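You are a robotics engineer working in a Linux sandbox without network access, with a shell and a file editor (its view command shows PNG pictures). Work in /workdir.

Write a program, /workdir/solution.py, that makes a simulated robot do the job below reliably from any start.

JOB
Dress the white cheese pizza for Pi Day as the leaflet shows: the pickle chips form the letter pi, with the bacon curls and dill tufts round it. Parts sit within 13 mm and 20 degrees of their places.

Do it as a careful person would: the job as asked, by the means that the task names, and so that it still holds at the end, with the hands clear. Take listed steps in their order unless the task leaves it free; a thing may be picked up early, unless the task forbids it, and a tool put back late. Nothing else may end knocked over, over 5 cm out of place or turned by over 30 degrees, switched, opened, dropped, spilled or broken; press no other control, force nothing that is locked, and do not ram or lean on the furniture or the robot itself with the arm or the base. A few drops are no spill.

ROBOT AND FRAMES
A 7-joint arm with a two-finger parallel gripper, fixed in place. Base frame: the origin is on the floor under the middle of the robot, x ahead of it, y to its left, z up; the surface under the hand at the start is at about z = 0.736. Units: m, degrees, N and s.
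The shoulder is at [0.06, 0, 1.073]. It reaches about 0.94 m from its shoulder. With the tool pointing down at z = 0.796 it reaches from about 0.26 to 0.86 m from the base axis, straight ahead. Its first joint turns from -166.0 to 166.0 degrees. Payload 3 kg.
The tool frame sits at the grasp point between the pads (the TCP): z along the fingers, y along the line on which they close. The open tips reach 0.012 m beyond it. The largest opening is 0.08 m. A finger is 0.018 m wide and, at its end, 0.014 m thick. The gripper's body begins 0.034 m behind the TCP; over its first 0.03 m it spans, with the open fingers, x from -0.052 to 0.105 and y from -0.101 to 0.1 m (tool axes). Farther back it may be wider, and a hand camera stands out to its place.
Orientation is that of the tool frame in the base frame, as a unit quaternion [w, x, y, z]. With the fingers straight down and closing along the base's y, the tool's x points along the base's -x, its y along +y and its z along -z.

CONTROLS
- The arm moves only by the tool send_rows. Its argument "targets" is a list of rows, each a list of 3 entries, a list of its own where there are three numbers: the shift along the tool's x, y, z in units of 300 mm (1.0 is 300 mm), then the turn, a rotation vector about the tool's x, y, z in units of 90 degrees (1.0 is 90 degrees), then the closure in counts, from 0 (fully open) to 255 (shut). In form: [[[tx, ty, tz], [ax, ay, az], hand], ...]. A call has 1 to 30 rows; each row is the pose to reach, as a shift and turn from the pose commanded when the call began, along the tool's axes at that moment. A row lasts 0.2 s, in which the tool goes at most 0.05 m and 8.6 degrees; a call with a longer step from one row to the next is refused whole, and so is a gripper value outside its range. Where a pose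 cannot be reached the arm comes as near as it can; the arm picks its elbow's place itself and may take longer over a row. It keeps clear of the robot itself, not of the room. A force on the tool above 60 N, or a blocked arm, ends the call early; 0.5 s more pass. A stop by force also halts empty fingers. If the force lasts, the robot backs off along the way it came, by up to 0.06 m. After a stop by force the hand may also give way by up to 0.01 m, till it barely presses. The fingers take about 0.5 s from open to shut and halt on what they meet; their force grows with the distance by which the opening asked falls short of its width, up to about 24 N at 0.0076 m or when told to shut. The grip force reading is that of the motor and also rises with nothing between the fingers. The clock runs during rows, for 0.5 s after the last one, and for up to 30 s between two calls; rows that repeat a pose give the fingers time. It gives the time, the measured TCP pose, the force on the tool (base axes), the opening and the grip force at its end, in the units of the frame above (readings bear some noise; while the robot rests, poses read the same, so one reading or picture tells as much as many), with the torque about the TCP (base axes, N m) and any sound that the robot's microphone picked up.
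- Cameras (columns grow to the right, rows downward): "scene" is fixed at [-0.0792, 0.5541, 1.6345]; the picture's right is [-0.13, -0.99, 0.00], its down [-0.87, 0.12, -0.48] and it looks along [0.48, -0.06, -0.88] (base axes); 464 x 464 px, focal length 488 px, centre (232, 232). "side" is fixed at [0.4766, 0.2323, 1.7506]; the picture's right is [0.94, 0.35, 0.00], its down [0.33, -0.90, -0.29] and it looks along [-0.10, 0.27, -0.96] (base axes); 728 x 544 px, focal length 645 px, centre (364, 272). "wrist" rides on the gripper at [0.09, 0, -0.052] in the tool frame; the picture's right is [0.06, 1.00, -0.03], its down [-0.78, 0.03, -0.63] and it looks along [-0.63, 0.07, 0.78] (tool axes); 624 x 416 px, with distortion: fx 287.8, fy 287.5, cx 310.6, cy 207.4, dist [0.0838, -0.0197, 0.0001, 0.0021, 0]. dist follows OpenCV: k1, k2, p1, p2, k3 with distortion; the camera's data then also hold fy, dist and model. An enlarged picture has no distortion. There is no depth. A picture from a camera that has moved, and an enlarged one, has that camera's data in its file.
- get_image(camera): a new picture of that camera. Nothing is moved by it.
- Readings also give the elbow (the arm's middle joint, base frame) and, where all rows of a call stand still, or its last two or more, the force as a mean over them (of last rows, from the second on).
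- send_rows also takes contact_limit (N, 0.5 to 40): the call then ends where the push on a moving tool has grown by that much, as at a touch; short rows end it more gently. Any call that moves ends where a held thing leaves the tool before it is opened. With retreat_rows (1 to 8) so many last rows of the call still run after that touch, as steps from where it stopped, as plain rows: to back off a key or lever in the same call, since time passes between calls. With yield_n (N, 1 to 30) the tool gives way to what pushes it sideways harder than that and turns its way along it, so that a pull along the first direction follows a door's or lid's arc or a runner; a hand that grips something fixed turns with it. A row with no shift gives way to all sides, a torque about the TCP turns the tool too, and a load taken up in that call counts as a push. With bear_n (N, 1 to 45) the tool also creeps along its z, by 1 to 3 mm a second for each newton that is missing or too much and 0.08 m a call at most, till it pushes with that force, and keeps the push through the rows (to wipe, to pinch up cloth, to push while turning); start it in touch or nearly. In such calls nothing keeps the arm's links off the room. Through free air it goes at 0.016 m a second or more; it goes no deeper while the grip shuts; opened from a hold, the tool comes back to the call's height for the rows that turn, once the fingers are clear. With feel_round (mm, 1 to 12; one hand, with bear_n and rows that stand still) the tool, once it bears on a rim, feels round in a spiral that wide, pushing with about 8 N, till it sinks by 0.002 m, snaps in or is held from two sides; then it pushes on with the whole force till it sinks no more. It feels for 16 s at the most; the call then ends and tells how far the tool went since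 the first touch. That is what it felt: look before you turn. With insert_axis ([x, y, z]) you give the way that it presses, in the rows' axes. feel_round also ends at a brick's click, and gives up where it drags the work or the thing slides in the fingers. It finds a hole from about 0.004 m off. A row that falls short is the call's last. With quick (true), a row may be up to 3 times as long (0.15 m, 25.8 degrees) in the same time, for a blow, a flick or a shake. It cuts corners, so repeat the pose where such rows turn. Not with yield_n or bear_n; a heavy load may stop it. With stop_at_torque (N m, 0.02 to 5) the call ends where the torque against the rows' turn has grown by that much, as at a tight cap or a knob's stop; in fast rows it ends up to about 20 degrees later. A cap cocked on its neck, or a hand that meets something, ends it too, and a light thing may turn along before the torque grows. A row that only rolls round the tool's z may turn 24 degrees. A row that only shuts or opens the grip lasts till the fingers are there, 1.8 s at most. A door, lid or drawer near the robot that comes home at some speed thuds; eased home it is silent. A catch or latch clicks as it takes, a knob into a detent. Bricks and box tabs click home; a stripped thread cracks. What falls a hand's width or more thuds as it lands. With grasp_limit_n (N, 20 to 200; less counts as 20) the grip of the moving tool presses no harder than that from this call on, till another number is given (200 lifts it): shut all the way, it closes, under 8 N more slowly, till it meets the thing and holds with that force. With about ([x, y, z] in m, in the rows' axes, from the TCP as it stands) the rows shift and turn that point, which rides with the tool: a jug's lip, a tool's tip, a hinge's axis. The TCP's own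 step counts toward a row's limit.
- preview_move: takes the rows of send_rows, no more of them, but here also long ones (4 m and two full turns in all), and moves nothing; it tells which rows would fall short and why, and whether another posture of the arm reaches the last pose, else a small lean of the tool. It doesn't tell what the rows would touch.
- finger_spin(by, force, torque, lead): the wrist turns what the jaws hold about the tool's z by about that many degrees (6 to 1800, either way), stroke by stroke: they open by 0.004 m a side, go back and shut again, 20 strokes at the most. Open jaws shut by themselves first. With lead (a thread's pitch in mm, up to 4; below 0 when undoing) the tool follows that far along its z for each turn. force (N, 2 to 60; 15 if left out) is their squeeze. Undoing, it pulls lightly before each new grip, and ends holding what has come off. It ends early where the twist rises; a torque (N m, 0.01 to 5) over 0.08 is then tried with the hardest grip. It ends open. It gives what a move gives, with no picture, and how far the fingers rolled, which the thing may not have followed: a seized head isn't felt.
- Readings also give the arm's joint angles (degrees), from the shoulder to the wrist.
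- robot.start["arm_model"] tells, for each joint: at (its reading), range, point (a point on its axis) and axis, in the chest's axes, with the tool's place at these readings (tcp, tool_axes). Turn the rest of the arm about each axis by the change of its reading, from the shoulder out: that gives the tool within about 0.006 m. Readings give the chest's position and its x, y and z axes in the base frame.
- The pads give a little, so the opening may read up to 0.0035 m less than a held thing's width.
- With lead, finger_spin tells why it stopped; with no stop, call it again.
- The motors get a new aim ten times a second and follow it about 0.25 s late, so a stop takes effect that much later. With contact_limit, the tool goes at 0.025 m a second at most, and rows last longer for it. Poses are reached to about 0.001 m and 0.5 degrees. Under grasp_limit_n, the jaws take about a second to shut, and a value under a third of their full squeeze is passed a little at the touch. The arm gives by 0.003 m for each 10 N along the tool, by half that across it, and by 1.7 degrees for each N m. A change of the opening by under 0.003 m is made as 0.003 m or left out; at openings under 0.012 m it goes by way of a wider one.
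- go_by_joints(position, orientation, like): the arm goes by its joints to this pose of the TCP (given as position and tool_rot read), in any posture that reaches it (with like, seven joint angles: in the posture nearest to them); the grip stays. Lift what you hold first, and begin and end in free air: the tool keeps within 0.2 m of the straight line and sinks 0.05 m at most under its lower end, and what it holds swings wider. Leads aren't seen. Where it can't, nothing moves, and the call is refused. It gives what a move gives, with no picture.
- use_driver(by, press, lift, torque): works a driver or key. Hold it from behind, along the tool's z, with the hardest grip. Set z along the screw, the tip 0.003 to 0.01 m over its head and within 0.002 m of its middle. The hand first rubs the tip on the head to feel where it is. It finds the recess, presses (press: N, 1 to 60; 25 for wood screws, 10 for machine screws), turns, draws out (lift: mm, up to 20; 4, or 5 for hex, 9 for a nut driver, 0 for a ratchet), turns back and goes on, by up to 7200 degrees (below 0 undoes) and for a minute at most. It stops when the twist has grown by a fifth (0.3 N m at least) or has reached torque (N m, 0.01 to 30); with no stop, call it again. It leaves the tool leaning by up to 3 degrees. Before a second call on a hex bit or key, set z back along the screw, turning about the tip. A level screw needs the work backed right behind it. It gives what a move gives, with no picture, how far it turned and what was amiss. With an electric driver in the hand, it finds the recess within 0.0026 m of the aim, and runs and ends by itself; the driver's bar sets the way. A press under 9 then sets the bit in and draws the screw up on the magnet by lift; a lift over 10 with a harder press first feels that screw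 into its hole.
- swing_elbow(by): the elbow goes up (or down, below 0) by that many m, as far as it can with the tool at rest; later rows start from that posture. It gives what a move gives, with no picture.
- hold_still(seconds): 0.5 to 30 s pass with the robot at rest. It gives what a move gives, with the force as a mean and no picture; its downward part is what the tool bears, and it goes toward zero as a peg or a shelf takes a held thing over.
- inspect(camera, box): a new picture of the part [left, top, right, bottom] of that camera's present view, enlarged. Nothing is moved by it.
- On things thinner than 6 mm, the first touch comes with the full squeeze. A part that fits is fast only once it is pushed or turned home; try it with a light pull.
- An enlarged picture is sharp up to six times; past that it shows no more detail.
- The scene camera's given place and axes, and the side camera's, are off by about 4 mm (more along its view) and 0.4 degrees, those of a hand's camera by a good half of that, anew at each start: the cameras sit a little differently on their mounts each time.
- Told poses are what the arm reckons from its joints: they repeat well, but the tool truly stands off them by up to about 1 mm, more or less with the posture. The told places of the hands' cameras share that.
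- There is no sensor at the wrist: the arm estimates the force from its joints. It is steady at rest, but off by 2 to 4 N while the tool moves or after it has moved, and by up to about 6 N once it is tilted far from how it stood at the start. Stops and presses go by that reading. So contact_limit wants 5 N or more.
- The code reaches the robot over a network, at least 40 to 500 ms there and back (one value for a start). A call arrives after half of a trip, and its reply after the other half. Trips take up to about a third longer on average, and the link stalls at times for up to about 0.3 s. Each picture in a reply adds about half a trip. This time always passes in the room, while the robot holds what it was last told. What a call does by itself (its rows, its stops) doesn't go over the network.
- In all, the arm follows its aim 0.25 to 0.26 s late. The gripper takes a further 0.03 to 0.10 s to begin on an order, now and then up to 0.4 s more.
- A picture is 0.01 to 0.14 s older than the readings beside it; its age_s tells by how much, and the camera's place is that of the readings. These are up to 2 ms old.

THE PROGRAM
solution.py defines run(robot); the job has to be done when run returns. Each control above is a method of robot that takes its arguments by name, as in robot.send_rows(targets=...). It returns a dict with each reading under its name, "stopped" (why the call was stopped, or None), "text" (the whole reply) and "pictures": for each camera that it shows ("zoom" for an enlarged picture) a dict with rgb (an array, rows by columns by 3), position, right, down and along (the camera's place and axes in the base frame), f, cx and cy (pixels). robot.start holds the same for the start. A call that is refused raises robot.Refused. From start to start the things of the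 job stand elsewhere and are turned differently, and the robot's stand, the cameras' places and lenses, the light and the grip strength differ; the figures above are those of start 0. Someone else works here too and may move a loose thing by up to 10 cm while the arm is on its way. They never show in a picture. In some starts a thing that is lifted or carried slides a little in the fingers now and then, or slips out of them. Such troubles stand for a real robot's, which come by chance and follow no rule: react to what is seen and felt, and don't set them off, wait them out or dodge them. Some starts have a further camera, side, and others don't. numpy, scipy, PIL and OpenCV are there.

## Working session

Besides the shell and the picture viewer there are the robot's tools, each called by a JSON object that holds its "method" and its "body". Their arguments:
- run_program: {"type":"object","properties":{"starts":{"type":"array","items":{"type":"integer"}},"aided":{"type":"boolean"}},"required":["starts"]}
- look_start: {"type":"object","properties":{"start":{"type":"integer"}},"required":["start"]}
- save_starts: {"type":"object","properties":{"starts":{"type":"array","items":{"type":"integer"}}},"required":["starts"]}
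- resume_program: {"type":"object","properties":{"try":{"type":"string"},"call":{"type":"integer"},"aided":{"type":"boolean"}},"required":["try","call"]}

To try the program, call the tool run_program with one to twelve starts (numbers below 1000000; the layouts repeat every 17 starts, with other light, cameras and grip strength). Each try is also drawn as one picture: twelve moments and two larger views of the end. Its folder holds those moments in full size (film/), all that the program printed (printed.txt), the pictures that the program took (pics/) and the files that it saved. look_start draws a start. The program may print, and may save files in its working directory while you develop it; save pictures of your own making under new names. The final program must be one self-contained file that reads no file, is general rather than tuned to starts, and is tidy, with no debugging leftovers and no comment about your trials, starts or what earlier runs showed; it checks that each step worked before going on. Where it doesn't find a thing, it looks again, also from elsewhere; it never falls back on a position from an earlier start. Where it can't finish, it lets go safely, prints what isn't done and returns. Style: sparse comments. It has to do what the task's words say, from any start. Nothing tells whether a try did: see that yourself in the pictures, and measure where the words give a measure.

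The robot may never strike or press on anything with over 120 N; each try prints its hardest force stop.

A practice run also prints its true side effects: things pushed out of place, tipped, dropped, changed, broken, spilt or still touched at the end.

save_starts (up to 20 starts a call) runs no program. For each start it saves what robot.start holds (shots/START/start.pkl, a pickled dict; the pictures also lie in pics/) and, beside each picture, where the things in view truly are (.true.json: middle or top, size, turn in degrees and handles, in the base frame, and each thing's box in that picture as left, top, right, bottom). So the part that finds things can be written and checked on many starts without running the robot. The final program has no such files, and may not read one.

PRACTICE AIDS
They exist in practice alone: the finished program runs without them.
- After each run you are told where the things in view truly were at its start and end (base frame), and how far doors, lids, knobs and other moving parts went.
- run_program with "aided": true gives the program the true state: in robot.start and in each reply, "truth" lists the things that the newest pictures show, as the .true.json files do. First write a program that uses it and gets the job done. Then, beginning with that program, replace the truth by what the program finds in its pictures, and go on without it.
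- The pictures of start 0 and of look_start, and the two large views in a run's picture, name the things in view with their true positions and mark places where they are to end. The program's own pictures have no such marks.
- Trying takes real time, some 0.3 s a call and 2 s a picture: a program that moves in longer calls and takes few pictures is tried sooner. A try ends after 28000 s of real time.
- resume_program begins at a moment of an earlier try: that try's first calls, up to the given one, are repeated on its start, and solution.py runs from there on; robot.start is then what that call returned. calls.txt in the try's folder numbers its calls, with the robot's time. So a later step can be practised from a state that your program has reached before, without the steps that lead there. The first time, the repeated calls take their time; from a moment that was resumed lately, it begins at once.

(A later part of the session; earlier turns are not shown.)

```bash
cd /workdir && sed -n 1000,1440p solution.py
```

```text
                seen = [item for view, centre in zip(views, centres) for item in self.sight(view, centre, kind)]
                self.choose(kind, seen, found)
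            if len(found) == len(self.plan.places):
                break
        self.parts = [next((p for p in known if p.kind == new.kind and abs(p.xy - new.xy) < .006), new) for new in found]

    def choose(self, kind, seen, found):
        """Adds the sightings that are this job's parts to found; look-alikes are noted and left alone."""
        served = [colours for part, fit, colours in seen if fit > SURE and self.on_board(part.xy)]
        if kind not in self.looks:
            if not served:
                return
            self.looks[kind] = np.median(served, 0)

        def doubt(sighting):
            part, fit, colours = sighting
            difference = colours - self.looks[kind]
            unlike = abs(difference - .7 * difference.mean()).mean()
            if self.on_board(part.xy) or abs(self.pizza.within(part.xy)) < FLAT_CHEESE:
                return unlike - fit
            return 2 * unlike - fit + .1 + any(abs(part.xy - xy) < .012 for xy in self.foreign)

        for sighting in sorted(seen, key=doubt):
            part = sighting[0]
            if any(abs(part.xy - other.xy) < 1.3 * part.radius for other in found):
                continue
            if sum(other.kind == kind for other in found) == self.count(kind):
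                if part.z < self.board_z:
                    self.foreign.append(part.xy)
            elif doubt(sighting) < -.2:
                found.append(part)

    def calibrate(self):
        """Learns how the camera sits, from chips seen at four turns of the hand, and the boards' height by touch."""
        for _ in range(3):
            self.survey()
            chips = [part for part in self.parts if part.kind == CHIP and self.on_board(part.xy)]
            if len(chips) < 3:
                continue
            middle = np.mean([chip.xy for chip in chips])
            self.stand_back(middle, .27, .3)
            views = [self.arm.look_round(middle, self.board_z, .16)]
            stand = level(SHOULDER) + min(abs(middle - level(SHOULDER)) - .02, .74) * spin(bearing(middle))
            for side in (-90, 0, 170, 90):
                self.arm.go(pose(stand, self.board_z + .11, bearing(stand) + side))
                views.append(self.arm.look_round(stand, self.board_z, .11))
            if fit_mount(views, chips, .021, .01) and fit_mount(views, chips, .004, .01):
                for board in self.boards:
                    board.xy += np.mean([chip.xy for chip in chips]) - middle
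                spot = next(self.free_spots(None, .021), None)
                if spot is None:
                    raise Trouble('there is no free spot on the boards')
                self.board_z = self.arm.touch(spot, chips[0].z)
                for chip in chips:
                    chip.z = self.board_z
                if fit_mount(views, chips, .012, 1e-5) and fit_mount(views, chips, .004, 1e-5):
                    for chip in chips:
                        chip.turn = self.turn_of(chip, views)
                    self.parts = chips
                    return
            self.arm.mount[:] = 0
            self.parts = []
        raise Trouble('the pickle chips were not found on a board')

    def prepare(self):
        self.pizza = self.find_pizza()
        leaflet = self.read_leaflet()
        order = read_order(leaflet, self.arm.page)
        self.measure_pizza()
        self.calibrate()
        self.arm.page = find_page(leaflet, self.pizza.xy, self.board_z - BOARD_THICKNESS) or self.arm.page
        self.pizza.z = self.board_z + .02
        self.measure_cheese()
        self.survey()
        self.steps = self.sequence(order)

    def sequence(self, order):
        """The places by the leaflet's steps; within a step, the one that the fingers get at best comes last."""
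        left, steps = {drawn: self.place(drawn, SPREAD[drawn.kind]) for drawn in self.plan.places}, []

        def cost(drawn):
            place, others = left[drawn], [left[other] for other in left if other is not drawn]
            return min(flank_cost(place, yaw) + self.grasp_cost(place, yaw, 0, others) for yaw in bearing(place.xy) + SIDES)

        for kind in reversed(order):
            for _ in range(self.count(kind)):
                steps.insert(0, min((drawn for drawn in left if drawn.kind == kind), key=cost))
                del left[steps[0]]
        return steps

    # Looking at single parts

    def turn_of(self, part, views):
        z = part.z + part.height * (.5 if part.kind == TUFT else .9)
        found = [(view, *locate(view, part, .004)) for view in views]
        tops = [lambda spots, view=view, xy=seen.xy: view.sample(point(xy + part.radius * spots, z))
                for view, seen, fit in found if fit > FAINT]
        return self.plan.turn(part.kind, tops) if tops else None

    def examine(self, part):
        """Measures a part from above; False if it is not there."""
        self.arm.hand = 0
        views = []
        if part.kind == CHIP:
            for side in (0, 45):
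                self.stand_back(part.xy, .24, .27, side)
                views.append(self.arm.look_round(part.xy, part.z, .04))
        poses = [self.arm.facing(part.middle, part.middle + .17 * UP, bearing(part.xy) + side, off_axis)
                 for side, off_axis in ((45, 14), (90, 14), (135, 14), (175, 14), (165, 32))]
        poses.sort(key=lambda at: (-min(self.arm.room(at), .015), abs(at[3] - self.arm.pose[3])))
        for at in poses[:1] + [at for at in poses[1:] if self.arm.room(at) > 0]:
            self.arm.go(at)
            views.append(self.arm.look_round(part.xy, part.z, .036))
            seen, fit = locate(views[-1], part, .012)
            if fit < LIKELY:
                return False
            part.xy = seen.xy
            part.turn = self.turn_of(part, views)
            if part.turn is not None:
                break
        return True

    def pizza_stayed(self, view, xy):
        """Whether the cheese round a spot still lies as it did."""
        before, pizza = self.cheese
        around, spots = self.pizza.within(xy + grid(.0672, .0008)), xy + grid(.064, .0008)
        bare = abs(self.pizza.within(spots)) < FLAT_CHEESE
        for part, viewer in product(self.parts, (before, view)):
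            bare &= abs(spots - part.xy - viewer.slant(part.middle) * part.height / 2) > part.radius + .008
        known = freckles(before, pizza.at(around), pizza.z) * (abs(around) < FLAT_CHEESE)
        fit = cv2.matchTemplate(known, freckles(view, spots, pizza.z), cv2.TM_CCORR_NORMED, mask=bare.astype(np.float32))
        return np.nan_to_num(fit, posinf=0).max() > .3

    # Planning

    def place(self, drawn, spread=1):
        return Part(drawn.kind, self.pizza.at(drawn.xy * spread), self.pizza.z, self.radius(drawn.kind), self.pizza.turn)

    def occupant(self, drawn):
        """The part that sits well on a place, if any; one that is hard to set right gets more leeway."""
        place = self.place(drawn)
        for part in self.parts:
            leeway = np.interp(part.moves, (2, MOST_MOVES), (.72, 1))
            if (part.kind == place.kind and abs(part.xy - place.xy) < leeway * PLACE_TOLERANCE and part.turn is not None
                    and abs(wrap(part.turn - place.turn, SYMMETRY[part.kind])) < leeway * TURN_TOLERANCE
                    and self.gap(part.xy, part) > part.radius - .003):
                return part
        return None

    def others(self, part):
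        return [other for other in self.parts if other is not part]

    def gap(self, xy, but):
        return np.min([abs(xy - other.xy) - other.radius for other in self.others(but)] + [1 + 0 * abs(xy)], 0)

    def free_spots(self, part, needed):
        """Clear spots on the boards within easy reach, the best first."""
        for board in sorted(self.boards, key=lambda b: abs(b.xy - level(self.arm.pose))):
            spots = board.xy + grid(.2, .002)
            room = np.minimum(self.gap(spots, part), board.depth(spots) + .003)
            distance = abs(spots - level(SHOULDER))
            merit = np.where((room > needed) & (abs(distance - .62) < .15), np.minimum(room, .036) - .01 * distance, 0)
            yield from (spots[peak] for peak in peaks(merit, 15, 0)[:3])

    def grasp_cost(self, part, yaw, tilt, others):
        """How awkward it is to have the fingers round a part like this; infinite where they cannot be."""
        side = yaw - bearing(part.xy)
        room = self.room_for_fingers(part, yaw, tilt, others) if SIDES[0] - 2 < side < SIDES[-1] + 2 else -1
        if room < 0:
            return np.inf
        at = grasp_pose(part, yaw, tilt)
        headroom, strain = self.headroom(at, others), max(-self.arm.room(at), 0)
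        if headroom < 0 or strain > .007:
            return np.inf
        failures = sum(abs(xy - part.xy) < .01 and abs(other - yaw) < 6 for xy, other in self.failures)
        wrist = ((side - 45) / 200) ** 2 + max(side - 195, 0) / 8
        return max(1 - room / .009, 0) ** 2 * 12 + max(1 - headroom / .008, 0) + 1000 * strain + wrist + 2 * failures

    def headroom(self, at, others):
        """The gap under the gripper's body."""
        body = hand_points(at)
        ground = np.where(abs(self.pizza.within(level(body))) < PLATE_RIM, self.pizza.z + CRUST_HEIGHT, self.board_z + .004)
        tops = [other.z + other.height + .001 for other in others if abs(other.xy - level(body[body[:, 2].argmin()])) < .09]
        return (body[:, 2] - np.maximum(ground, max(tops, default=0))).min()

    def room_for_fingers(self, part, yaw, tilt, others):
        room = finger_room(part, yaw, tilt, others)
        corner = complex(FINGER_HALF_WIDTH, finger_span(part))
        corners = part.xy + spin(yaw) * np.array([corner, -corner, corner.conjugate(), -corner.conjugate()])
        reach = abs(self.pizza.within(corners))
        if not self.on_pizza(part.xy):
            if self.on_board(part.xy):
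                return min(room, (reach.min() - 1) * self.pizza.radius)
            return min(room, (reach.min() - PLATE_RIM) * self.pizza.radius, *(-board.depth(corners).max() for board in self.boards))
        crust = np.interp(tip_height(part, tilt) - self.pizza.z, (0, CRUST_HEIGHT), (FLAT_CHEESE, CRUST_TOP), right=2)
        return min(room, (crust - reach.max()) * self.pizza.radius + .002)

    def best_way(self, part, goals, instead=None):
        """The cheapest way to any (goal, drop, cost); a goal without a turn leaves the wrist as it is."""
        best, first, others = Way(), goals[0][0], self.others(instead or part)
        period = SYMMETRY[part.kind]
        turn = wrap(bearing(first.xy) - bearing(part.xy) if first.turn is None else first.turn - part.turn, period)
        for tilt, yaw in product(TILTS, bearing(part.xy) + SIDES):
            pick_cost = flank_cost(part, yaw) + abs(tilt) * (.6 if self.on_pizza(first.xy) else .2)
            if pick_cost < best.cost:
                pick_cost += self.grasp_cost(part, yaw, tilt, others)
            for (goal, drop, extra), change in product(goals, (turn, turn - period, turn + period)):
                cost = pick_cost + extra + abs(change) / 200
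                if cost < best.cost:
                    cost += self.grasp_cost(replace(goal, z=goal.z + drop), yaw + change, tilt, others)
                    if cost < best.cost:
                        best = Way(cost, goal, yaw, yaw + change, tilt, drop)
        return best

    def goals(self, drawn, part):
        """The place, eased away from neighbours, and what else will do where the fingers have no room."""
        place = self.place(drawn, SPREAD[drawn.kind])
        for _, other in product(range(3), self.parts):
            away = place.xy - other.xy
            if other is not part:
                place.xy += np.sign(away) * np.clip((place.radius + other.radius + .003 - abs(away)) / 2, 0, .001)
        spots = [xy for xy in place.xy + .004 * spin(DEGREES[::45])
                 if self.gap(xy, part) > place.radius + .003 and abs(xy - self.pizza.at(drawn.xy)) < .0055]
        if self.gap(place.xy, part) > place.radius - .002:
            spots.insert(0, place.xy)
        over_chips = self.radius(CHIP) * HEIGHT_PER_RADIUS[CHIP] + .002 - TIP_GAP[part.kind]
        return [(replace(place, xy=xy), drop, 400 * abs(xy - place.xy) + 600 * drop)
                for drop in (0, over_chips) for xy in spots]

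    # Handling

    def hover_pose(self, at):
        return backed(at, self.pizza.z + CRUST_HEIGHT + (.044 if self.on_pizza(level(at)) else .031) - at[2])

    def lift(self):
        self.arm.rise(self.hover_pose(self.arm.pose)[2])

    def look_down(self, part):
        return self.arm.look_round(part.xy, part.z, .07)

    def lower(self, at):
        """Sinks to a pose, the last bit by feel; tells how far above it something was in the way."""
        self.arm.go(backed(at, .012), step=.012)
        self.arm.feel(at, .003)
        return self.arm.pose[2] - at[2]

    def pick(self, part, yaw, tilt):
        """Takes a part up; False if it is not where it was or stays lying."""
        room = self.room_for_fingers(part, yaw, tilt, self.others(part))
        self.arm.hand = closure(2 * part.radius + np.clip(2 * room - .004, .004, .008))
        self.arm.grip_limit = GRIP_LIMIT[part.kind]
        self.arm.go(self.hover_pose(grasp_pose(part, yaw, tilt)))
        seen, fit = locate(self.look_down(part), part, .012)
        if fit < FAINT or abs(seen.xy - part.xy) > .006:
            part.turn = None
            return False
        part.xy = seen.xy
        at = grasp_pose(part, yaw, tilt)
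        if self.lower(at) < .003:
            self.held = part, at
            self.arm.set_hand(grip_width(part, yaw) - self.squeeze[part.kind])
        self.lift()
        nearby = np.clip(self.gap(part.xy, part), .012, .03)
        if self.held and locate(self.look_down(part), part, nearby)[1] > max(.75 * fit, LIKELY):
            self.held = None
            self.squeeze[part.kind] = min(self.squeeze[part.kind] + .0007, .0014)
        if not self.held:
            part.turn = None
        return bool(self.held)

    def release(self):
        part, _ = self.held
        self.arm.set_hand(2 * part.radius + .004)
        self.held = None
        self.lift()

    def put_back(self):
        part, at = self.held
        part.turn = None
        self.lift()
        self.arm.go(self.hover_pose(at), step=CARRYING_STEP)
        self.lower(backed(at, .0015))
        self.release()

    def carry(self, part, way):
        """Moves a part; False if anything was not as expected."""
        part.moves += 1
        if not self.pick(part, way.pick_yaw, way.tilt):
            return False
        goal = way.goal
        at = grasp_pose(replace(goal, z=goal.z + max(way.drop, .0015)), way.place_yaw, way.tilt)
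        self.arm.go(self.hover_pose(at), step=CARRYING_STEP)
        if self.on_pizza(goal.xy) and not self.pizza_stayed(self.look_down(goal), goal.xy) or self.lower(at) > .005:
            self.put_back()
            return False
        self.release()
        seen, fit = locate(self.look_down(goal), goal, .012)
        kept = fit > LIKELY and abs(seen.xy - goal.xy) < .005 and part.turn is not None and part.kind != TUFT
        part.xy, part.z = seen.xy if fit > FAINT else goal.xy, goal.z
        part.turn = part.turn + way.place_yaw - way.pick_yaw if kept else None
        return kept or self.examine(part)

    def settle(self, tuft):
        """Taps a tuft on its top, as it may have come to lean on its needles."""
        top = replace(tuft, z=tuft.z + tuft.height + .0008 - TIP_GAP[TUFT], radius=.0025)
        cost, yaw = min((self.grasp_cost(top, yaw, 0, self.others(tuft)), yaw) for yaw in bearing(tuft.xy) + SIDES)
        if cost < np.inf:
            at = grasp_pose(top, yaw, 0)
            self.arm.hand = closure(2 * top.radius)
            self.arm.go(self.hover_pose(at))
            self.lower(at)
            self.lift()

    def way_aside(self, part):
        """The way to a clear spot on a board, where a part can be taken from any side."""
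        for spot in self.free_spots(part, part.radius + .008):
            way = self.best_way(part, [(replace(part, xy=spot, z=self.board_z, turn=None), 0, 0)])
            if way.goal:
                return way
        return Way()

    def way_on(self, part, drawn):
        """A part's next move toward a place, or out of the way if it lies on the pizza and cannot go there."""
        goals = self.goals(drawn, part) if part.kind == drawn.kind else []
        if not goals or part.turn is None:
            return self.way_aside(part) if goals or self.on_pizza(part.xy) else Way()
        direct = self.best_way(part, goals)
        if direct.cost < 8:
            return direct
        aside = self.way_aside(part)
        if aside.goal and direct.goal:
            staged = replace(aside.goal, turn=part.turn + aside.place_yaw - aside.pick_yaw)
            aside.cost += self.best_way(staged, goals, part).cost + 3 + part.moves
        return aside if aside.cost < direct.cost else direct

    def advance(self, drawn):
        """One move toward filling a place, strays on the pizza first; False if the table needs a fresh look."""
        seated = [self.occupant(step) for step in self.steps]
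        loose = [part for part in self.parts if part not in seated and part.moves < MOST_MOVES]
        strays = sorted((p for p in loose if self.on_pizza(p.xy)), key=lambda p: abs(p.xy - self.pizza.at(drawn.xy)))
        supply = sorted((p for p in loose if p.kind == drawn.kind and p not in strays),
                        key=lambda p: (p.moves > 1, abs(p.xy - level(SHOULDER))))
        for part in strays + supply:
            if part.turn is None:
                there = self.examine(part)
                if there and part.turn is None and part.kind == TUFT:
                    self.settle(part)
                    there = self.examine(part)
                if not there or part.turn is not None:
                    return there
            way = self.way_on(part, drawn)
            if way.goal:
                self.failures += [(part.xy, way.pick_yaw), (way.goal.xy, way.place_yaw)]
                carried = self.carry(part, way)
                if carried:
                    del self.failures[-2:]
                return carried
            part.moves += 2 * (part in strays)
        return False

    def review(self):
        """Takes a fresh look at the table and measures all that lies on the pizza."""
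        self.arm.hand = 0
        self.measure_pizza()
        self.survey()
        placed = [part for part in self.parts if self.on_pizza(part.xy)]
        views = []
        for side in (-50, 0, 50) if placed else ():
            self.stand_back(self.pizza.xy, .24, .3, side, self.pizza.z)
            views.append(self.arm.look_round(self.pizza.xy, self.pizza.z, .8 * self.pizza.radius))
        for part in placed:
            spots = [seen.xy for seen, fit in (locate(view, part, .006) for view in views) if fit > FAINT]
            part.xy = np.mean(spots or part.xy)
            turn = self.turn_of(part, views) if part.kind == CHIP else None
            part.turn = part.turn if turn is None else turn
        for part in placed:
            if part.turn is None or part.kind != CHIP:
                self.examine(part)

    def missing(self):
        return [drawn for drawn in self.steps if self.occupant(drawn) is None]

    def fill(self, drawn):
        for _ in range(3):
            try:
                while not self.occupant(drawn) and self.advance(drawn):
                    pass
            except Trouble:
                self.let_go()
            if self.occupant(drawn):
                return
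            self.review()

    def dress(self):
        """Takes the leaflet's steps in turn, and checks each together with those before it."""
        order = list(dict.fromkeys(drawn.kind for drawn in self.steps))
        for count in range(1, len(order) + 1):
            due = [drawn for drawn in self.steps if drawn.kind in order[:count]]
            for _ in range(3):
                for drawn in due:
                    self.fill(drawn)
                self.review()
                if all(map(self.occupant, due)):
                    break
            else:
                raise Trouble('some parts could not be put right')

    def let_go(self):
        with suppress(Trouble, self.robot.Refused):
            self.arm.rise(self.board_z + .07)
            if self.held:
                self.put_back()
        with suppress(Trouble, self.robot.Refused):
            if self.held:
                self.release()
            self.arm.rise(self.board_z + .09)
            if self.pizza:
                self.stand_back(self.pizza.xy, .24, .3)


def run(robot):
    job = Job(robot)
    try:
        job.prepare()
        job.dress()
        job.let_go()
        print('The pizza is dressed.')
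    except (Trouble, robot.Refused) as trouble:
        job.let_go()
        kinds = [drawn.kind for drawn in job.missing()]
        left = ', '.join(f'{kinds.count(kind)} x {kind}' for kind in KINDS if kind in kinds)
        print(f'Stopped, as {trouble}. Not done: {left or ("the last check" if job.steps else "all toppings")}.')
```

{"method": "run_program", "body": {"starts": [100,101,102,103,104,105,106,107,108,109], "aided": false}}

```text
start 100: the program ran to its end; ended at 723 s after 427 calls; force stops 0; side effects: none; picture: runs/071_start100/film.png
truly, at the start (base frame, m): pickle chip middle [0.266, 0.567, 0.747], turned -45.0 degrees; pickle chip middle [0.224, 0.613, 0.747], turned -93.0 degrees; pickle chip middle [0.187, 0.659, 0.747], turned 147.0 degrees; pickle chip middle [0.153, 0.705, 0.747], turned -146.0 degrees; pickle chip middle [0.313, 0.607, 0.747], turned 92.0 degrees; pickle chip middle [0.274, 0.651, 0.747], turned -53.0 degrees; pickle chip middle [0.235, 0.697, 0.747], turned -31.0 degrees; pickle chip middle [0.199, 0.747, 0.747], turned 152.0 degrees; pickle chip middle [0.36, 0.644, 0.747], turned -149.0 degrees; pickle chip middle [0.323, 0.69, 0.747], turned 136.0 degrees; pickle chip middle [0.282, 0.735, 0.747], turned -50.0 degrees; pickle chip middle [0.244, 0.783, 0.747], turned -114.0 degrees; pickle chip middle [0.406, 0.681, 0.747], turned -177.0 degrees; bacon curl middle [0.665, 0.292, 0.748], turned -70.0 degrees; bacon curl middle [0.717, 0.298, 0.748], turned -42.0 degrees; bacon curl middle [0.798, 0.329, 0.748], turned -75.0 degrees
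truly, at the end (base frame, m): pickle chip middle [0.464, 0.482, 0.766], turned -3.0 degrees; pickle chip middle [0.488, 0.505, 0.766], turned -2.0 degrees; pickle chip middle [0.563, 0.409, 0.766], turned 177.0 degrees; pickle chip middle [0.604, 0.495, 0.766], turned 177.0 degrees; pickle chip middle [0.594, 0.398, 0.766], turned 173.0 degrees; pickle chip middle [0.515, 0.501, 0.766], turned -3.0 degrees; pickle chip middle [0.545, 0.499, 0.766], turned -2.0 degrees; pickle chip middle [0.502, 0.414, 0.766], turned 178.0 degrees; pickle chip middle [0.573, 0.497, 0.766], turned 176.0 degrees; pickle chip middle [0.511, 0.443, 0.766], turned 174.0 degrees; pickle chip middle [0.516, 0.474, 0.766], turned -10.0 degrees; pickle chip middle [0.566, 0.438, 0.766], turned 177.0 degrees; pickle chip middle [0.569, 0.468, 0.766], turned 177.0 degrees; bacon curl middle [0.617, 0.435, 0.768], turned -5.0 degrees; bacon curl middle [0.472, 0.43, 0.768], turned -3.0 degrees; bacon curl middle [0.547, 0.536, 0.768], turned -3.0 degrees
The pizza is dressed.

start 101: the program ran to its end; ended at 1225 s after 837 calls; force stops 0; side effects: none; picture: runs/071_start101/film.png
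truly, at the start (base frame, m): pickle chip middle [0.238, 0.563, 0.745], turned -24.0 degrees; pickle chip middle [0.189, 0.588, 0.745], turned -72.0 degrees; pickle chip middle [0.144, 0.614, 0.745], turned 168.0 degrees; pickle chip middle [0.101, 0.641, 0.745], turned -126.0 degrees; pickle chip middle [0.264, 0.61, 0.745], turned 113.0 degrees; pickle chip middle [0.219, 0.634, 0.745], turned -32.0 degrees; pickle chip middle [0.172, 0.66, 0.745], turned -10.0 degrees; pickle chip middle [0.126, 0.69, 0.745], turned 173.0 degrees; pickle chip middle [0.292, 0.656, 0.745], turned -128.0 degrees; pickle chip middle [0.247, 0.682, 0.745], turned 157.0 degrees; pickle chip middle [0.198, 0.706, 0.745], turned -29.0 degrees; pickle chip middle [0.152, 0.734, 0.745], turned -93.0 degrees; pickle chip middle [0.318, 0.701, 0.745], turned -156.0 degrees; bacon curl middle [0.622, 0.307, 0.748], turned 3.0 degrees; bacon curl middle [0.659, 0.348, 0.748], turned -53.0 degrees; bacon curl middle [0.731, 0.418, 0.748], turned 8.0 degrees
truly, at the end (base frame, m): pickle chip middle [0.42, 0.541, 0.766], turned -6.0 degrees; pickle chip middle [0.445, 0.564, 0.766], turned -5.0 degrees; pickle chip middle [0.556, 0.441, 0.766], turned 172.0 degrees; pickle chip middle [0.527, 0.455, 0.766], turned 174.0 degrees; pickle chip middle [0.475, 0.559, 0.766], turned 175.0 degrees; pickle chip middle [0.538, 0.55, 0.766], turned -7.0 degrees; pickle chip middle [0.57, 0.547, 0.766], turned -6.0 degrees; pickle chip middle [0.506, 0.555, 0.766], turned 173.0 degrees; pickle chip middle [0.467, 0.494, 0.766], turned 174.0 degrees; pickle chip middle [0.457, 0.464, 0.766], turned 174.0 degrees; pickle chip middle [0.53, 0.518, 0.766], turned -6.0 degrees; pickle chip middle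 [0.473, 0.526, 0.766], turned 174.0 degrees; pickle chip middle [0.526, 0.487, 0.766], turned 177.0 degrees; bacon curl middle [0.579, 0.479, 0.769], turned -7.0 degrees; bacon curl middle [0.427, 0.483, 0.769], turned -6.0 degrees; bacon curl middle [0.512, 0.592, 0.769], turned -6.0 degrees
Stopped, as some parts could not be put right. Not done: 1 x dill tuft.

start 102: the program ran to its end; ended at 621 s after 384 calls; force stops 0; side effects: none; picture: runs/071_start102/film.png
truly, at the start (base frame, m): pickle chip middle [0.251, 0.586, 0.749], turned -31.0 degrees; pickle chip middle [0.205, 0.617, 0.749], turned -79.0 degrees; pickle chip middle [0.163, 0.648, 0.749], turned 161.0 degrees; pickle chip middle [0.123, 0.68, 0.749], turned -132.0 degrees; pickle chip middle [0.283, 0.631, 0.749], turned 107.0 degrees; pickle chip middle [0.24, 0.66, 0.749], turned -39.0 degrees; pickle chip middle [0.196, 0.691, 0.749], turned -17.0 degrees; pickle chip middle [0.154, 0.726, 0.749], turned 167.0 degrees; pickle chip middle [0.316, 0.673, 0.749], turned -135.0 degrees; pickle chip middle [0.273, 0.705, 0.749], turned 150.0 degrees; pickle chip middle [0.228, 0.734, 0.749], turned -35.0 degrees; pickle chip middle [0.185, 0.767, 0.749], turned -100.0 degrees; pickle chip middle [0.347, 0.715, 0.749], turned -163.0 degrees; bacon curl middle [0.656, 0.318, 0.751], turned -23.0 degrees; bacon curl middle [0.644, 0.358, 0.751], turned 22.0 degrees; bacon curl middle [0.692, 0.418, 0.751], turned 179.0 degrees
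truly, at the end (base frame, m): pickle chip middle [0.433, 0.597, 0.769], turned -36.0 degrees; pickle chip middle [0.468, 0.605, 0.769], turned -35.0 degrees; pickle chip middle [0.5, 0.447, 0.769], turned 142.0 degrees; pickle chip middle [0.513, 0.567, 0.769], turned 144.0 degrees; pickle chip middle [0.483, 0.473, 0.769], turned 145.0 degrees; pickle chip middle [0.562, 0.53, 0.769], turned -36.0 degrees; pickle chip middle [0.49, 0.585, 0.769], turned -36.0 degrees; pickle chip middle [0.428, 0.516, 0.769], turned 144.0 degrees; pickle chip middle [0.537, 0.549, 0.769], turned -35.0 degrees; pickle chip middle [0.453, 0.536, 0.769], turned 145.0 degrees; pickle chip middle [0.518, 0.527, 0.769], turned -34.0 degrees; pickle chip middle [0.471, 0.559, 0.769], turned 145.0 degrees; pickle chip middle [0.499, 0.502, 0.769], turned 146.0 degrees; bacon curl middle [0.541, 0.47, 0.771], turned -37.0 degrees; bacon curl middle [0.41, 0.547, 0.771], turned -37.0 degrees; bacon curl middle [0.536, 0.597, 0.771], turned -38.0 degrees
The pizza is dressed.

start 103: the program ran to its end; ended at 767 s after 455 calls; force stops 0; side effects: none; picture: runs/071_start103/film.png
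truly, at the start (base frame, m): pickle chip middle [0.249, 0.598, 0.759], turned -31.0 degrees; pickle chip middle [0.204, 0.628, 0.759], turned -78.0 degrees; pickle chip middle [0.161, 0.659, 0.759], turned 161.0 degrees; pickle chip middle [0.122, 0.691, 0.759], turned -132.0 degrees; pickle chip middle [0.281, 0.643, 0.759], turned 107.0 degrees; pickle chip middle [0.238, 0.671, 0.759], turned -39.0 degrees; pickle chip middle [0.194, 0.702, 0.759], turned -16.0 degrees; pickle chip middle [0.152, 0.737, 0.759], turned 167.0 degrees; pickle chip middle [0.313, 0.685, 0.759], turned -135.0 degrees; pickle chip middle [0.271, 0.716, 0.759], turned 150.0 degrees; pickle chip middle [0.226, 0.745, 0.759], turned -35.0 degrees; pickle chip middle [0.183, 0.778, 0.759], turned -99.0 degrees; pickle chip middle [0.344, 0.726, 0.759], turned -163.0 degrees; bacon curl middle [0.595, 0.25, 0.762], turned -27.0 degrees; bacon curl middle [0.635, 0.25, 0.762], turned -61.0 degrees; bacon curl middle [0.705, 0.317, 0.762], turned 167.0 degrees
truly, at the end (base frame, m): pickle chip middle [0.491, 0.586, 0.779], turned -96.0 degrees; pickle chip middle [0.515, 0.559, 0.779], turned -94.0 degrees; pickle chip middle [0.397, 0.455, 0.779], turned 81.0 degrees; pickle chip middle [0.447, 0.539, 0.779], turned -96.0 degrees; pickle chip middle [0.411, 0.485, 0.779], turned 82.0 degrees; pickle chip middle [0.417, 0.551, 0.779], turned -96.0 degrees; pickle chip middle [0.508, 0.53, 0.779], turned -95.0 degrees; pickle chip middle [0.498, 0.442, 0.779], turned 85.0 degrees; pickle chip middle [0.502, 0.471, 0.779], turned -98.0 degrees; pickle chip middle [0.505, 0.501, 0.779], turned 84.0 degrees; pickle chip middle [0.471, 0.479, 0.779], turned -96.0 degrees; pickle chip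 middle [0.442, 0.482, 0.779], turned -94.0 degrees; pickle chip middle [0.479, 0.533, 0.779], turned -96.0 degrees; bacon curl middle [0.433, 0.431, 0.781], turned -95.0 degrees; bacon curl middle [0.541, 0.499, 0.781], turned -90.0 degrees; bacon curl middle [0.435, 0.579, 0.781], turned -95.0 degrees
The pizza is dressed.

start 104: the program ran to its end; ended at 628 s after 414 calls; force stops 0; side effects: none; picture: runs/071_start104/film.png
truly, at the start (base frame, m): pickle chip middle [0.275, 0.597, 0.752], turned -28.0 degrees; pickle chip middle [0.228, 0.625, 0.752], turned -76.0 degrees; pickle chip middle [0.184, 0.654, 0.752], turned 164.0 degrees; pickle chip middle [0.143, 0.685, 0.752], turned -129.0 degrees; pickle chip middle [0.304, 0.643, 0.752], turned 109.0 degrees; pickle chip middle [0.26, 0.67, 0.752], turned -36.0 degrees; pickle chip middle [0.215, 0.699, 0.752], turned -14.0 degrees; pickle chip middle [0.172, 0.732, 0.752], turned 169.0 degrees; pickle chip middle [0.335, 0.687, 0.752], turned -132.0 degrees; pickle chip middle [0.292, 0.716, 0.752], turned 153.0 degrees; pickle chip middle [0.245, 0.743, 0.752], turned -33.0 degrees; pickle chip middle [0.201, 0.774, 0.752], turned -97.0 degrees; pickle chip middle [0.364, 0.73, 0.752], turned -160.0 degrees; bacon curl middle [0.674, 0.342, 0.755], turned -110.0 degrees; bacon curl middle [0.702, 0.384, 0.755], turned 114.0 degrees; bacon curl middle [0.782, 0.416, 0.755], turned -116.0 degrees
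truly, at the end (base frame, m): pickle chip middle [0.402, 0.509, 0.772], turned -4.0 degrees; pickle chip middle [0.427, 0.535, 0.772], turned 179.0 degrees; pickle chip middle [0.54, 0.419, 0.772], turned 175.0 degrees; pickle chip middle [0.547, 0.524, 0.772], turned 177.0 degrees; pickle chip middle [0.514, 0.433, 0.772], turned 178.0 degrees; pickle chip middle [0.487, 0.528, 0.772], turned -7.0 degrees; pickle chip middle [0.517, 0.526, 0.772], turned -3.0 degrees; pickle chip middle [0.457, 0.531, 0.772], turned 176.0 degrees; pickle chip middle [0.442, 0.437, 0.772], turned 177.0 degrees; pickle chip middle [0.451, 0.467, 0.772], turned 177.0 degrees; pickle chip middle [0.509, 0.464, 0.772], turned -3.0 degrees; pickle chip middle [0.455, 0.498, 0.772], turned 179.0 degrees; pickle chip middle [0.511, 0.495, 0.772], turned 177.0 degrees; bacon curl middle [0.562, 0.457, 0.775], turned -4.0 degrees; bacon curl middle [0.409, 0.454, 0.775], turned -4.0 degrees; bacon curl middle [0.488, 0.565, 0.775], turned -2.0 degrees
The pizza is dressed.

start 105: the program ran to its end; ended at 728 s after 417 calls; force stops 0; side effects: none; picture: runs/071_start105/film.png
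truly, at the start (base frame, m): pickle chip middle [0.294, 0.597, 0.757], turned -37.0 degrees; pickle chip middle [0.246, 0.637, 0.757], turned -84.0 degrees; pickle chip middle [0.202, 0.677, 0.757], turned 155.0 degrees; pickle chip middle [0.162, 0.718, 0.757], turned -138.0 degrees; pickle chip middle [0.335, 0.644, 0.757], turned 101.0 degrees; pickle chip middle [0.29, 0.682, 0.757], turned -45.0 degrees; pickle chip middle [0.244, 0.722, 0.757], turned -22.0 degrees; pickle chip middle [0.201, 0.766, 0.757], turned 161.0 degrees; pickle chip middle [0.377, 0.688, 0.757], turned -141.0 degrees; pickle chip middle [0.333, 0.728, 0.757], turned 144.0 degrees; pickle chip middle [0.286, 0.766, 0.757], turned -41.0 degrees; pickle chip middle [0.241, 0.808, 0.757], turned -106.0 degrees; pickle chip middle [0.417, 0.731, 0.757], turned -169.0 degrees; bacon curl middle [0.704, 0.275, 0.76], turned -156.0 degrees; bacon curl middle [0.734, 0.302, 0.76], turned 3.0 degrees; bacon curl middle [0.764, 0.367, 0.76], turned -90.0 degrees
truly, at the end (base frame, m): pickle chip middle [0.471, 0.516, 0.778], turned -27.0 degrees; pickle chip middle [0.501, 0.527, 0.778], turned -26.0 degrees; pickle chip middle [0.555, 0.379, 0.778], turned 151.0 degrees; pickle chip middle [0.579, 0.483, 0.778], turned 152.0 degrees; pickle chip middle [0.535, 0.402, 0.778], turned 153.0 degrees; pickle chip middle [0.526, 0.511, 0.778], turned -28.0 degrees; pickle chip middle [0.605, 0.467, 0.778], turned -27.0 degrees; pickle chip middle [0.476, 0.434, 0.778], turned 153.0 degrees; pickle chip middle [0.551, 0.497, 0.778], turned 153.0 degrees; pickle chip middle [0.497, 0.458, 0.778], turned 153.0 degrees; pickle chip middle [0.546, 0.431, 0.778], turned -27.0 degrees; pickle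 chip middle [0.513, 0.483, 0.778], turned 159.0 degrees; pickle chip middle [0.562, 0.457, 0.778], turned 152.0 degrees; bacon curl middle [0.589, 0.403, 0.78], turned -28.0 degrees; bacon curl middle [0.456, 0.461, 0.78], turned -26.0 degrees; bacon curl middle [0.57, 0.528, 0.78], turned -26.0 degrees
The pizza is dressed.

start 106: the program ran to its end; ended at 823 s after 510 calls; force stops 0; side effects: none; picture: runs/071_start106/film.png
truly, at the start (base frame, m): pickle chip middle [0.368, 0.586, 0.756], turned -38.0 degrees; pickle chip middle [0.32, 0.627, 0.756], turned -86.0 degrees; pickle chip middle [0.276, 0.67, 0.756], turned 154.0 degrees; pickle chip middle [0.235, 0.712, 0.756], turned -139.0 degrees; pickle chip middle [0.41, 0.632, 0.756], turned 99.0 degrees; pickle chip middle [0.366, 0.672, 0.756], turned -46.0 degrees; pickle chip middle [0.32, 0.714, 0.756], turned -24.0 degrees; pickle chip middle [0.277, 0.76, 0.756], turned 159.0 degrees; pickle chip middle [0.454, 0.676, 0.756], turned -142.0 degrees; pickle chip middle [0.41, 0.718, 0.756], turned 143.0 degrees; pickle chip middle [0.363, 0.758, 0.756], turned -43.0 degrees; pickle chip middle [0.319, 0.802, 0.756], turned -107.0 degrees; pickle chip middle [0.496, 0.719, 0.756], turned -170.0 degrees; bacon curl middle [0.681, 0.189, 0.757], turned 140.0 degrees; bacon curl middle [0.73, 0.224, 0.757], turned -115.0 degrees; bacon curl middle [0.766, 0.304, 0.757], turned -115.0 degrees
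truly, at the end (base frame, m): pickle chip middle [0.593, 0.486, 0.775], turned -97.0 degrees; pickle chip middle [0.614, 0.465, 0.775], turned -95.0 degrees; pickle chip middle [0.5, 0.361, 0.775], turned 82.0 degrees; pickle chip middle [0.55, 0.441, 0.775], turned -93.0 degrees; pickle chip middle [0.513, 0.391, 0.775], turned 84.0 degrees; pickle chip middle [0.52, 0.453, 0.775], turned -101.0 degrees; pickle chip middle [0.601, 0.377, 0.775], turned -96.0 degrees; pickle chip middle [0.571, 0.384, 0.775], turned 84.0 degrees; pickle chip middle [0.605, 0.406, 0.775], turned -97.0 degrees; pickle chip middle [0.609, 0.438, 0.775], turned -96.0 degrees; pickle chip middle [0.578, 0.437, 0.775], turned -96.0 degrees; pickle chip middle [0.543, 0.388, 0.775], turned -96.0 degrees; pickle chip middle [0.598, 0.348, 0.775], turned -96.0 degrees; bacon curl middle [0.538, 0.338, 0.777], turned -97.0 degrees; bacon curl middle [0.641, 0.4, 0.777], turned -95.0 degrees; bacon curl middle [0.54, 0.481, 0.777], turned -96.0 degrees
The pizza is dressed.

start 107: the program ran to its end; ended at 812 s after 561 calls; force stops 0; side effects: none; picture: runs/071_start107/film.png
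truly, at the start (base frame, m): pickle chip middle [0.27, 0.586, 0.745], turned -28.0 degrees; pickle chip middle [0.215, 0.619, 0.745], turned -75.0 degrees; pickle chip middle [0.164, 0.652, 0.745], turned 164.0 degrees; pickle chip middle [0.116, 0.687, 0.745], turned -129.0 degrees; pickle chip middle [0.304, 0.64, 0.745], turned 110.0 degrees; pickle chip middle [0.253, 0.671, 0.745], turned -36.0 degrees; pickle chip middle [0.2, 0.704, 0.745], turned -13.0 degrees; pickle chip middle [0.149, 0.742, 0.745], turned 170.0 degrees; pickle chip middle [0.339, 0.692, 0.745], turned -132.0 degrees; pickle chip middle [0.288, 0.725, 0.745], turned 153.0 degrees; pickle chip middle [0.234, 0.756, 0.745], turned -32.0 degrees; pickle chip middle [0.182, 0.792, 0.745], turned -96.0 degrees; pickle chip middle [0.373, 0.742, 0.745], turned -160.0 degrees; bacon curl middle [0.665, 0.337, 0.747], turned -137.0 degrees; bacon curl middle [0.716, 0.375, 0.747], turned 151.0 degrees; bacon curl middle [0.785, 0.417, 0.747], turned -129.0 degrees
truly, at the end (base frame, m): pickle chip middle [0.422, 0.582, 0.765], turned -15.0 degrees; pickle chip middle [0.451, 0.603, 0.765], turned -12.0 degrees; pickle chip middle [0.544, 0.462, 0.765], turned 163.0 degrees; pickle chip middle [0.575, 0.567, 0.765], turned 166.0 degrees; pickle chip middle [0.518, 0.48, 0.765], turned 166.0 degrees; pickle chip middle [0.512, 0.583, 0.765], turned -15.0 degrees; pickle chip middle [0.542, 0.575, 0.765], turned -14.0 degrees; pickle chip middle [0.449, 0.501, 0.765], turned 166.0 degrees; pickle chip middle [0.48, 0.594, 0.765], turned 167.0 degrees; pickle chip middle [0.464, 0.529, 0.765], turned 166.0 degrees; pickle chip middle [0.523, 0.514, 0.765], turned -14.0 degrees; pickle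 chip middle [0.474, 0.56, 0.765], turned 161.0 degrees; pickle chip middle [0.531, 0.544, 0.765], turned 167.0 degrees; bacon curl middle [0.574, 0.496, 0.767], turned -15.0 degrees; bacon curl middle [0.42, 0.523, 0.767], turned -16.0 degrees; bacon curl middle [0.523, 0.622, 0.767], turned -14.0 degrees
The pizza is dressed.

start 108: the program ran to its end; ended at 564 s after 396 calls; force stops 0; side effects: none; picture: runs/071_start108/film.png
truly, at the start (base frame, m): pickle chip middle [0.291, 0.514, 0.762], turned -56.0 degrees; pickle chip middle [0.261, 0.563, 0.762], turned -104.0 degrees; pickle chip middle [0.235, 0.612, 0.762], turned 136.0 degrees; pickle chip middle [0.212, 0.659, 0.762], turned -157.0 degrees; pickle chip middle [0.34, 0.542, 0.762], turned 81.0 degrees; pickle chip middle [0.313, 0.589, 0.762], turned -64.0 degrees; pickle chip middle [0.285, 0.637, 0.762], turned -42.0 degrees; pickle chip middle [0.261, 0.689, 0.762], turned 141.0 degrees; pickle chip middle [0.39, 0.568, 0.762], turned -160.0 degrees; pickle chip middle [0.364, 0.616, 0.762], turned 125.0 degrees; pickle chip middle [0.335, 0.664, 0.762], turned -61.0 degrees; pickle chip middle [0.309, 0.714, 0.762], turned -125.0 degrees; pickle chip middle [0.438, 0.593, 0.762], turned 172.0 degrees; bacon curl middle [0.606, 0.148, 0.765], turned -11.0 degrees; bacon curl middle [0.67, 0.201, 0.765], turned -141.0 degrees; bacon curl middle [0.687, 0.253, 0.765], turned -69.0 degrees
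truly, at the end (base frame, m): pickle chip middle [0.54, 0.503, 0.784], turned -50.0 degrees; pickle chip middle [0.576, 0.505, 0.784], turned -49.0 degrees; pickle chip middle [0.558, 0.364, 0.784], turned 132.0 degrees; pickle chip middle [0.614, 0.454, 0.784], turned 131.0 degrees; pickle chip middle [0.569, 0.33, 0.784], turned 128.0 degrees; pickle chip middle [0.635, 0.426, 0.784], turned -50.0 degrees; pickle chip middle [0.594, 0.479, 0.784], turned -50.0 degrees; pickle chip middle [0.582, 0.387, 0.784], turned 130.0 degrees; pickle chip middle [0.657, 0.4, 0.784], turned 131.0 degrees; pickle chip middle [0.511, 0.422, 0.784], turned 130.0 degrees; pickle chip middle [0.569, 0.456, 0.784], turned -49.0 degrees; pickle chip middle [0.607, 0.409, 0.784], turned 130.0 degrees; pickle chip middle [0.543, 0.436, 0.784], turned 130.0 degrees; bacon curl middle [0.612, 0.342, 0.787], turned -51.0 degrees; bacon curl middle [0.647, 0.477, 0.787], turned -52.0 degrees; bacon curl middle [0.501, 0.455, 0.787], turned -53.0 degrees
The pizza is dressed.

start 109: the program ran to its end; ended at 631 s after 412 calls; force stops 0; side effects: none; picture: runs/071_start109/film.png
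truly, at the start (base frame, m): pickle chip middle [0.184, 0.595, 0.749], turned -35.0 degrees; pickle chip middle [0.138, 0.629, 0.749], turned -82.0 degrees; pickle chip middle [0.096, 0.664, 0.749], turned 157.0 degrees; pickle chip middle [0.058, 0.7, 0.749], turned -136.0 degrees; pickle chip middle [0.219, 0.639, 0.749], turned 103.0 degrees; pickle chip middle [0.177, 0.672, 0.749], turned -43.0 degrees; pickle chip middle [0.133, 0.707, 0.749], turned -20.0 degrees; pickle chip middle [0.092, 0.746, 0.749], turned 163.0 degrees; pickle chip middle [0.256, 0.681, 0.749], turned -138.0 degrees; pickle chip middle [0.214, 0.716, 0.749], turned 147.0 degrees; pickle chip middle [0.17, 0.749, 0.749], turned -39.0 degrees; pickle chip middle [0.127, 0.786, 0.749], turned -103.0 degrees; pickle chip middle [0.291, 0.722, 0.749], turned -166.0 degrees; bacon curl middle [0.698, 0.306, 0.752], turned -141.0 degrees; bacon curl middle [0.717, 0.363, 0.752], turned 51.0 degrees; bacon curl middle [0.74, 0.417, 0.752], turned 155.0 degrees
truly, at the end (base frame, m): pickle chip middle [0.387, 0.544, 0.77], turned -19.0 degrees; pickle chip middle [0.419, 0.56, 0.77], turned 163.0 degrees; pickle chip middle [0.47, 0.437, 0.77], turned 160.0 degrees; pickle chip middle [0.532, 0.514, 0.77], turned 161.0 degrees; pickle chip middle [0.493, 0.416, 0.77], turned 157.0 degrees; pickle chip middle [0.447, 0.547, 0.77], turned -21.0 degrees; pickle chip middle [0.474, 0.537, 0.77], turned -19.0 degrees; pickle chip middle [0.422, 0.488, 0.77], turned 161.0 degrees; pickle chip middle [0.503, 0.526, 0.77], turned 160.0 degrees; pickle chip middle [0.404, 0.462, 0.77], turned 161.0 degrees; pickle chip middle [0.489, 0.496, 0.77], turned -20.0 degrees; pickle chip middle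 [0.436, 0.518, 0.77], turned 161.0 degrees; pickle chip middle [0.478, 0.466, 0.77], turned 161.0 degrees; bacon curl middle [0.528, 0.448, 0.772], turned -25.0 degrees; bacon curl middle [0.376, 0.488, 0.772], turned -20.0 degrees; bacon curl middle [0.488, 0.575, 0.772], turned -23.0 degrees
The pizza is dressed.
```

View /workdir/runs/071_start101/film.png

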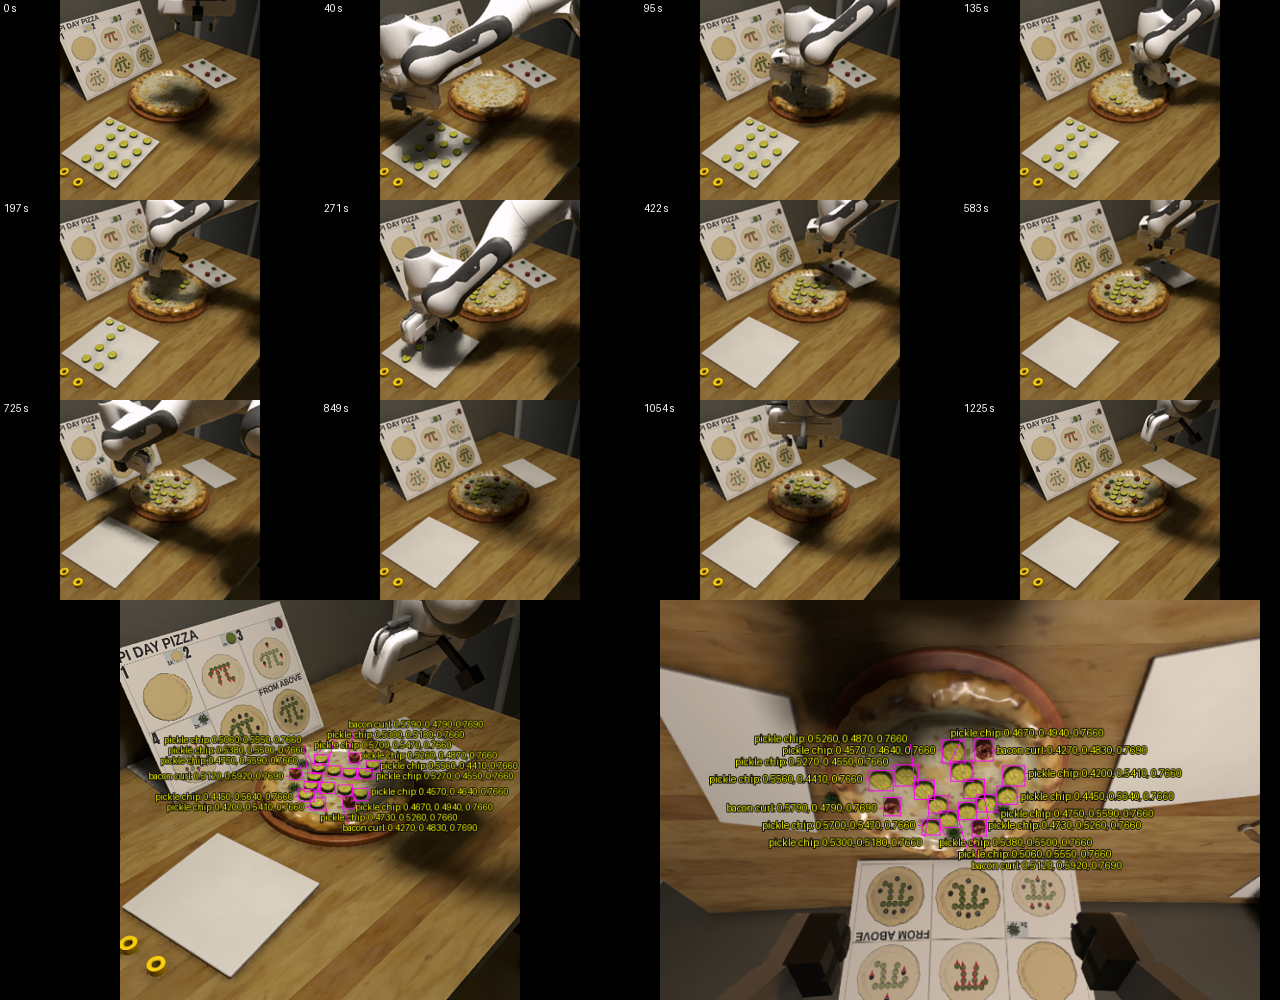

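```bash
cd /workdir && ls runs/071_start101 runs/071_start101/film; ls runs/071_start101/pics | wc -l; ls runs/071_start101/pics | tail -5; head -5 runs/071_start101/calls.txt; cat show.py crop.py; cat ev.py; cat build.py
```

```text
runs/071_start101:
calls.txt
film
film.png
pics
printed.txt
solution.py

runs/071_start101/film:
00_0s.png
01_40s.png
02_95s.png
03_135s.png
04_197s.png
05_271s.png
06_422s.png
07_583s.png
08_725s.png
09_849s.png
10_1054s.png
11_1225s.png
834
889_zoom.png
891_zoom.json
891_zoom.png
893_zoom.json
893_zoom.png
1 2.3 s go_by_joints
2 3.4 s send_rows
3 3.5 s inspect
4 6.1 s send_rows
5 6.3 s inspect
import sys,pickle,glob,cv2,numpy as np
from util import sheet
def load(run):
    f=sorted(glob.glob(f'/workdir/runs/*{run}/log.pkl'))[-1]
    return pickle.load(open(f,'rb'))
def view(l,mount):
    import sol
    v=sol.View.__new__(sol.View); v.rgb=l['rgb'].astype(np.float32); v.eye=l['eye']; v.axes=l['axes']; v.focal=l['focal']; v.centre=l['centre']; v.mount=np.array(mount); return v
if __name__=='__main__':
    L,end=load(sys.argv[1]); idx=[int(a) for a in sys.argv[2].split(',')]
    W=int(sys.argv[3]) if len(sys.argv)>3 else 420
    ims=[]
    for i in idx:
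        im=L[i]["rgb"]; im=(255*np.clip(im/np.percentile(im,99),0,1)**.6).astype(np.uint8) if len(sys.argv)>5 else im; s=W/max(im.shape[:2]); ims.append(cv2.resize(im,None,fx=s,fy=s,interpolation=cv2.INTER_AREA))
    sheet(ims,min(len(ims),int(sys.argv[4]) if len(sys.argv)>4 else 3),'/workdir/v/show.png',[f"{i} {L[i]['where']}" for i in idx])
import sys,numpy as np,cv2
from show import load,view
from util import sheet
from sol import *
def norm(im): 
    im=np.nan_to_num(im); return 255*np.clip(im/np.percentile(im,97),0,1)**.65
def held(l,m,n=200):
    v=view(l,m); A=attitude(*l['pose'][3:]); c=v.project(l['pose'][:3]+A[:,2]*.008); s=v.focal*.026/.11
    g=grid(1,2/n); return norm(remap(blur(v.rgb,.6),complex(*c)+s*g))
def top(l,m,key='part',n=200,k=2.2):
    v=view(l,m); p=Part(**l['loc'][key]); p=locate(v,p,.008)[0]
    return norm(v.sample(point(p.xy+p.radius*k*grid(1,2/n).conj(),p.z+p.height*.8)))
if __name__=='__main__':
    ims=[];lab=[]
    for a in sys.argv[1:]:
        if '_' in a: L,e=load(a); continue
        f=held if a[0]=='h' else top
        for i in map(int,a[1:].split(',')): ims.append(f(L[i],e['mount'])); lab.append(i)
    sheet(ims,min(6,len(ims)),'/workdir/v/show.png',lab)
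# ev.py PATTERN : end state against the program's places
import sys,glob,re,numpy as np
from sol import *
from show import load
for f in sorted(glob.glob(f'runs/{sys.argv[1]}*/log.pkl')):
    r=f.split('/')[1]; L,e=load(r); t=open(f'runs/{r}/trace.txt').read(); s=f"{r} carries {t.count('> carry')} reviews {t.count('> review')} left {len(re.findall(r'#\d+ (?:go|feel).*left the tool',t))}"
    for kind in KINDS:
        pl=[p for p in e['places'] if p['kind']==kind]
        if kind!=TUFT and 'truth' in e:
            last={}
            T=[(complex(*x['centre'][:2]),x['yaw'],x.get('tilt',0)) for l in [e,L[-1]] for x in l['truth'] or [] if x['name']==kind]
        else: T=[(p['xy'],999 if p['turn'] is None else p['turn'],0) for p in e['parts'] if p['kind']==kind]
        if not T or not pl: continue
        m=[(p,min(T,key=lambda x:abs(x[0]-p['xy']))) for p in pl]
        s+=f" | {kind[-4:]} {max(abs(p['xy']-x[0]) for p,x in m)*1e3:.1f}mm {max(abs(wrap(p['turn']-x[1],SYMMETRY[kind])) for p,x in m):.0f}deg T{max(x[2] for p,x in m):.0f}"
    print(s,'|',open(f'runs/{r}/printed.txt').read().strip()[-70:])
import glob,sys
s=''.join(open(f).read() for f in sorted(glob.glob('/workdir/src/[a-y]_*.py')))
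open('/workdir/sol.py','w').write(s)
if len(sys.argv)>1:
    open('/workdir/solution.py','w').write(s+(open('/workdir/src/z_debug.py').read() if sys.argv[1]=='debug' else ''))
```

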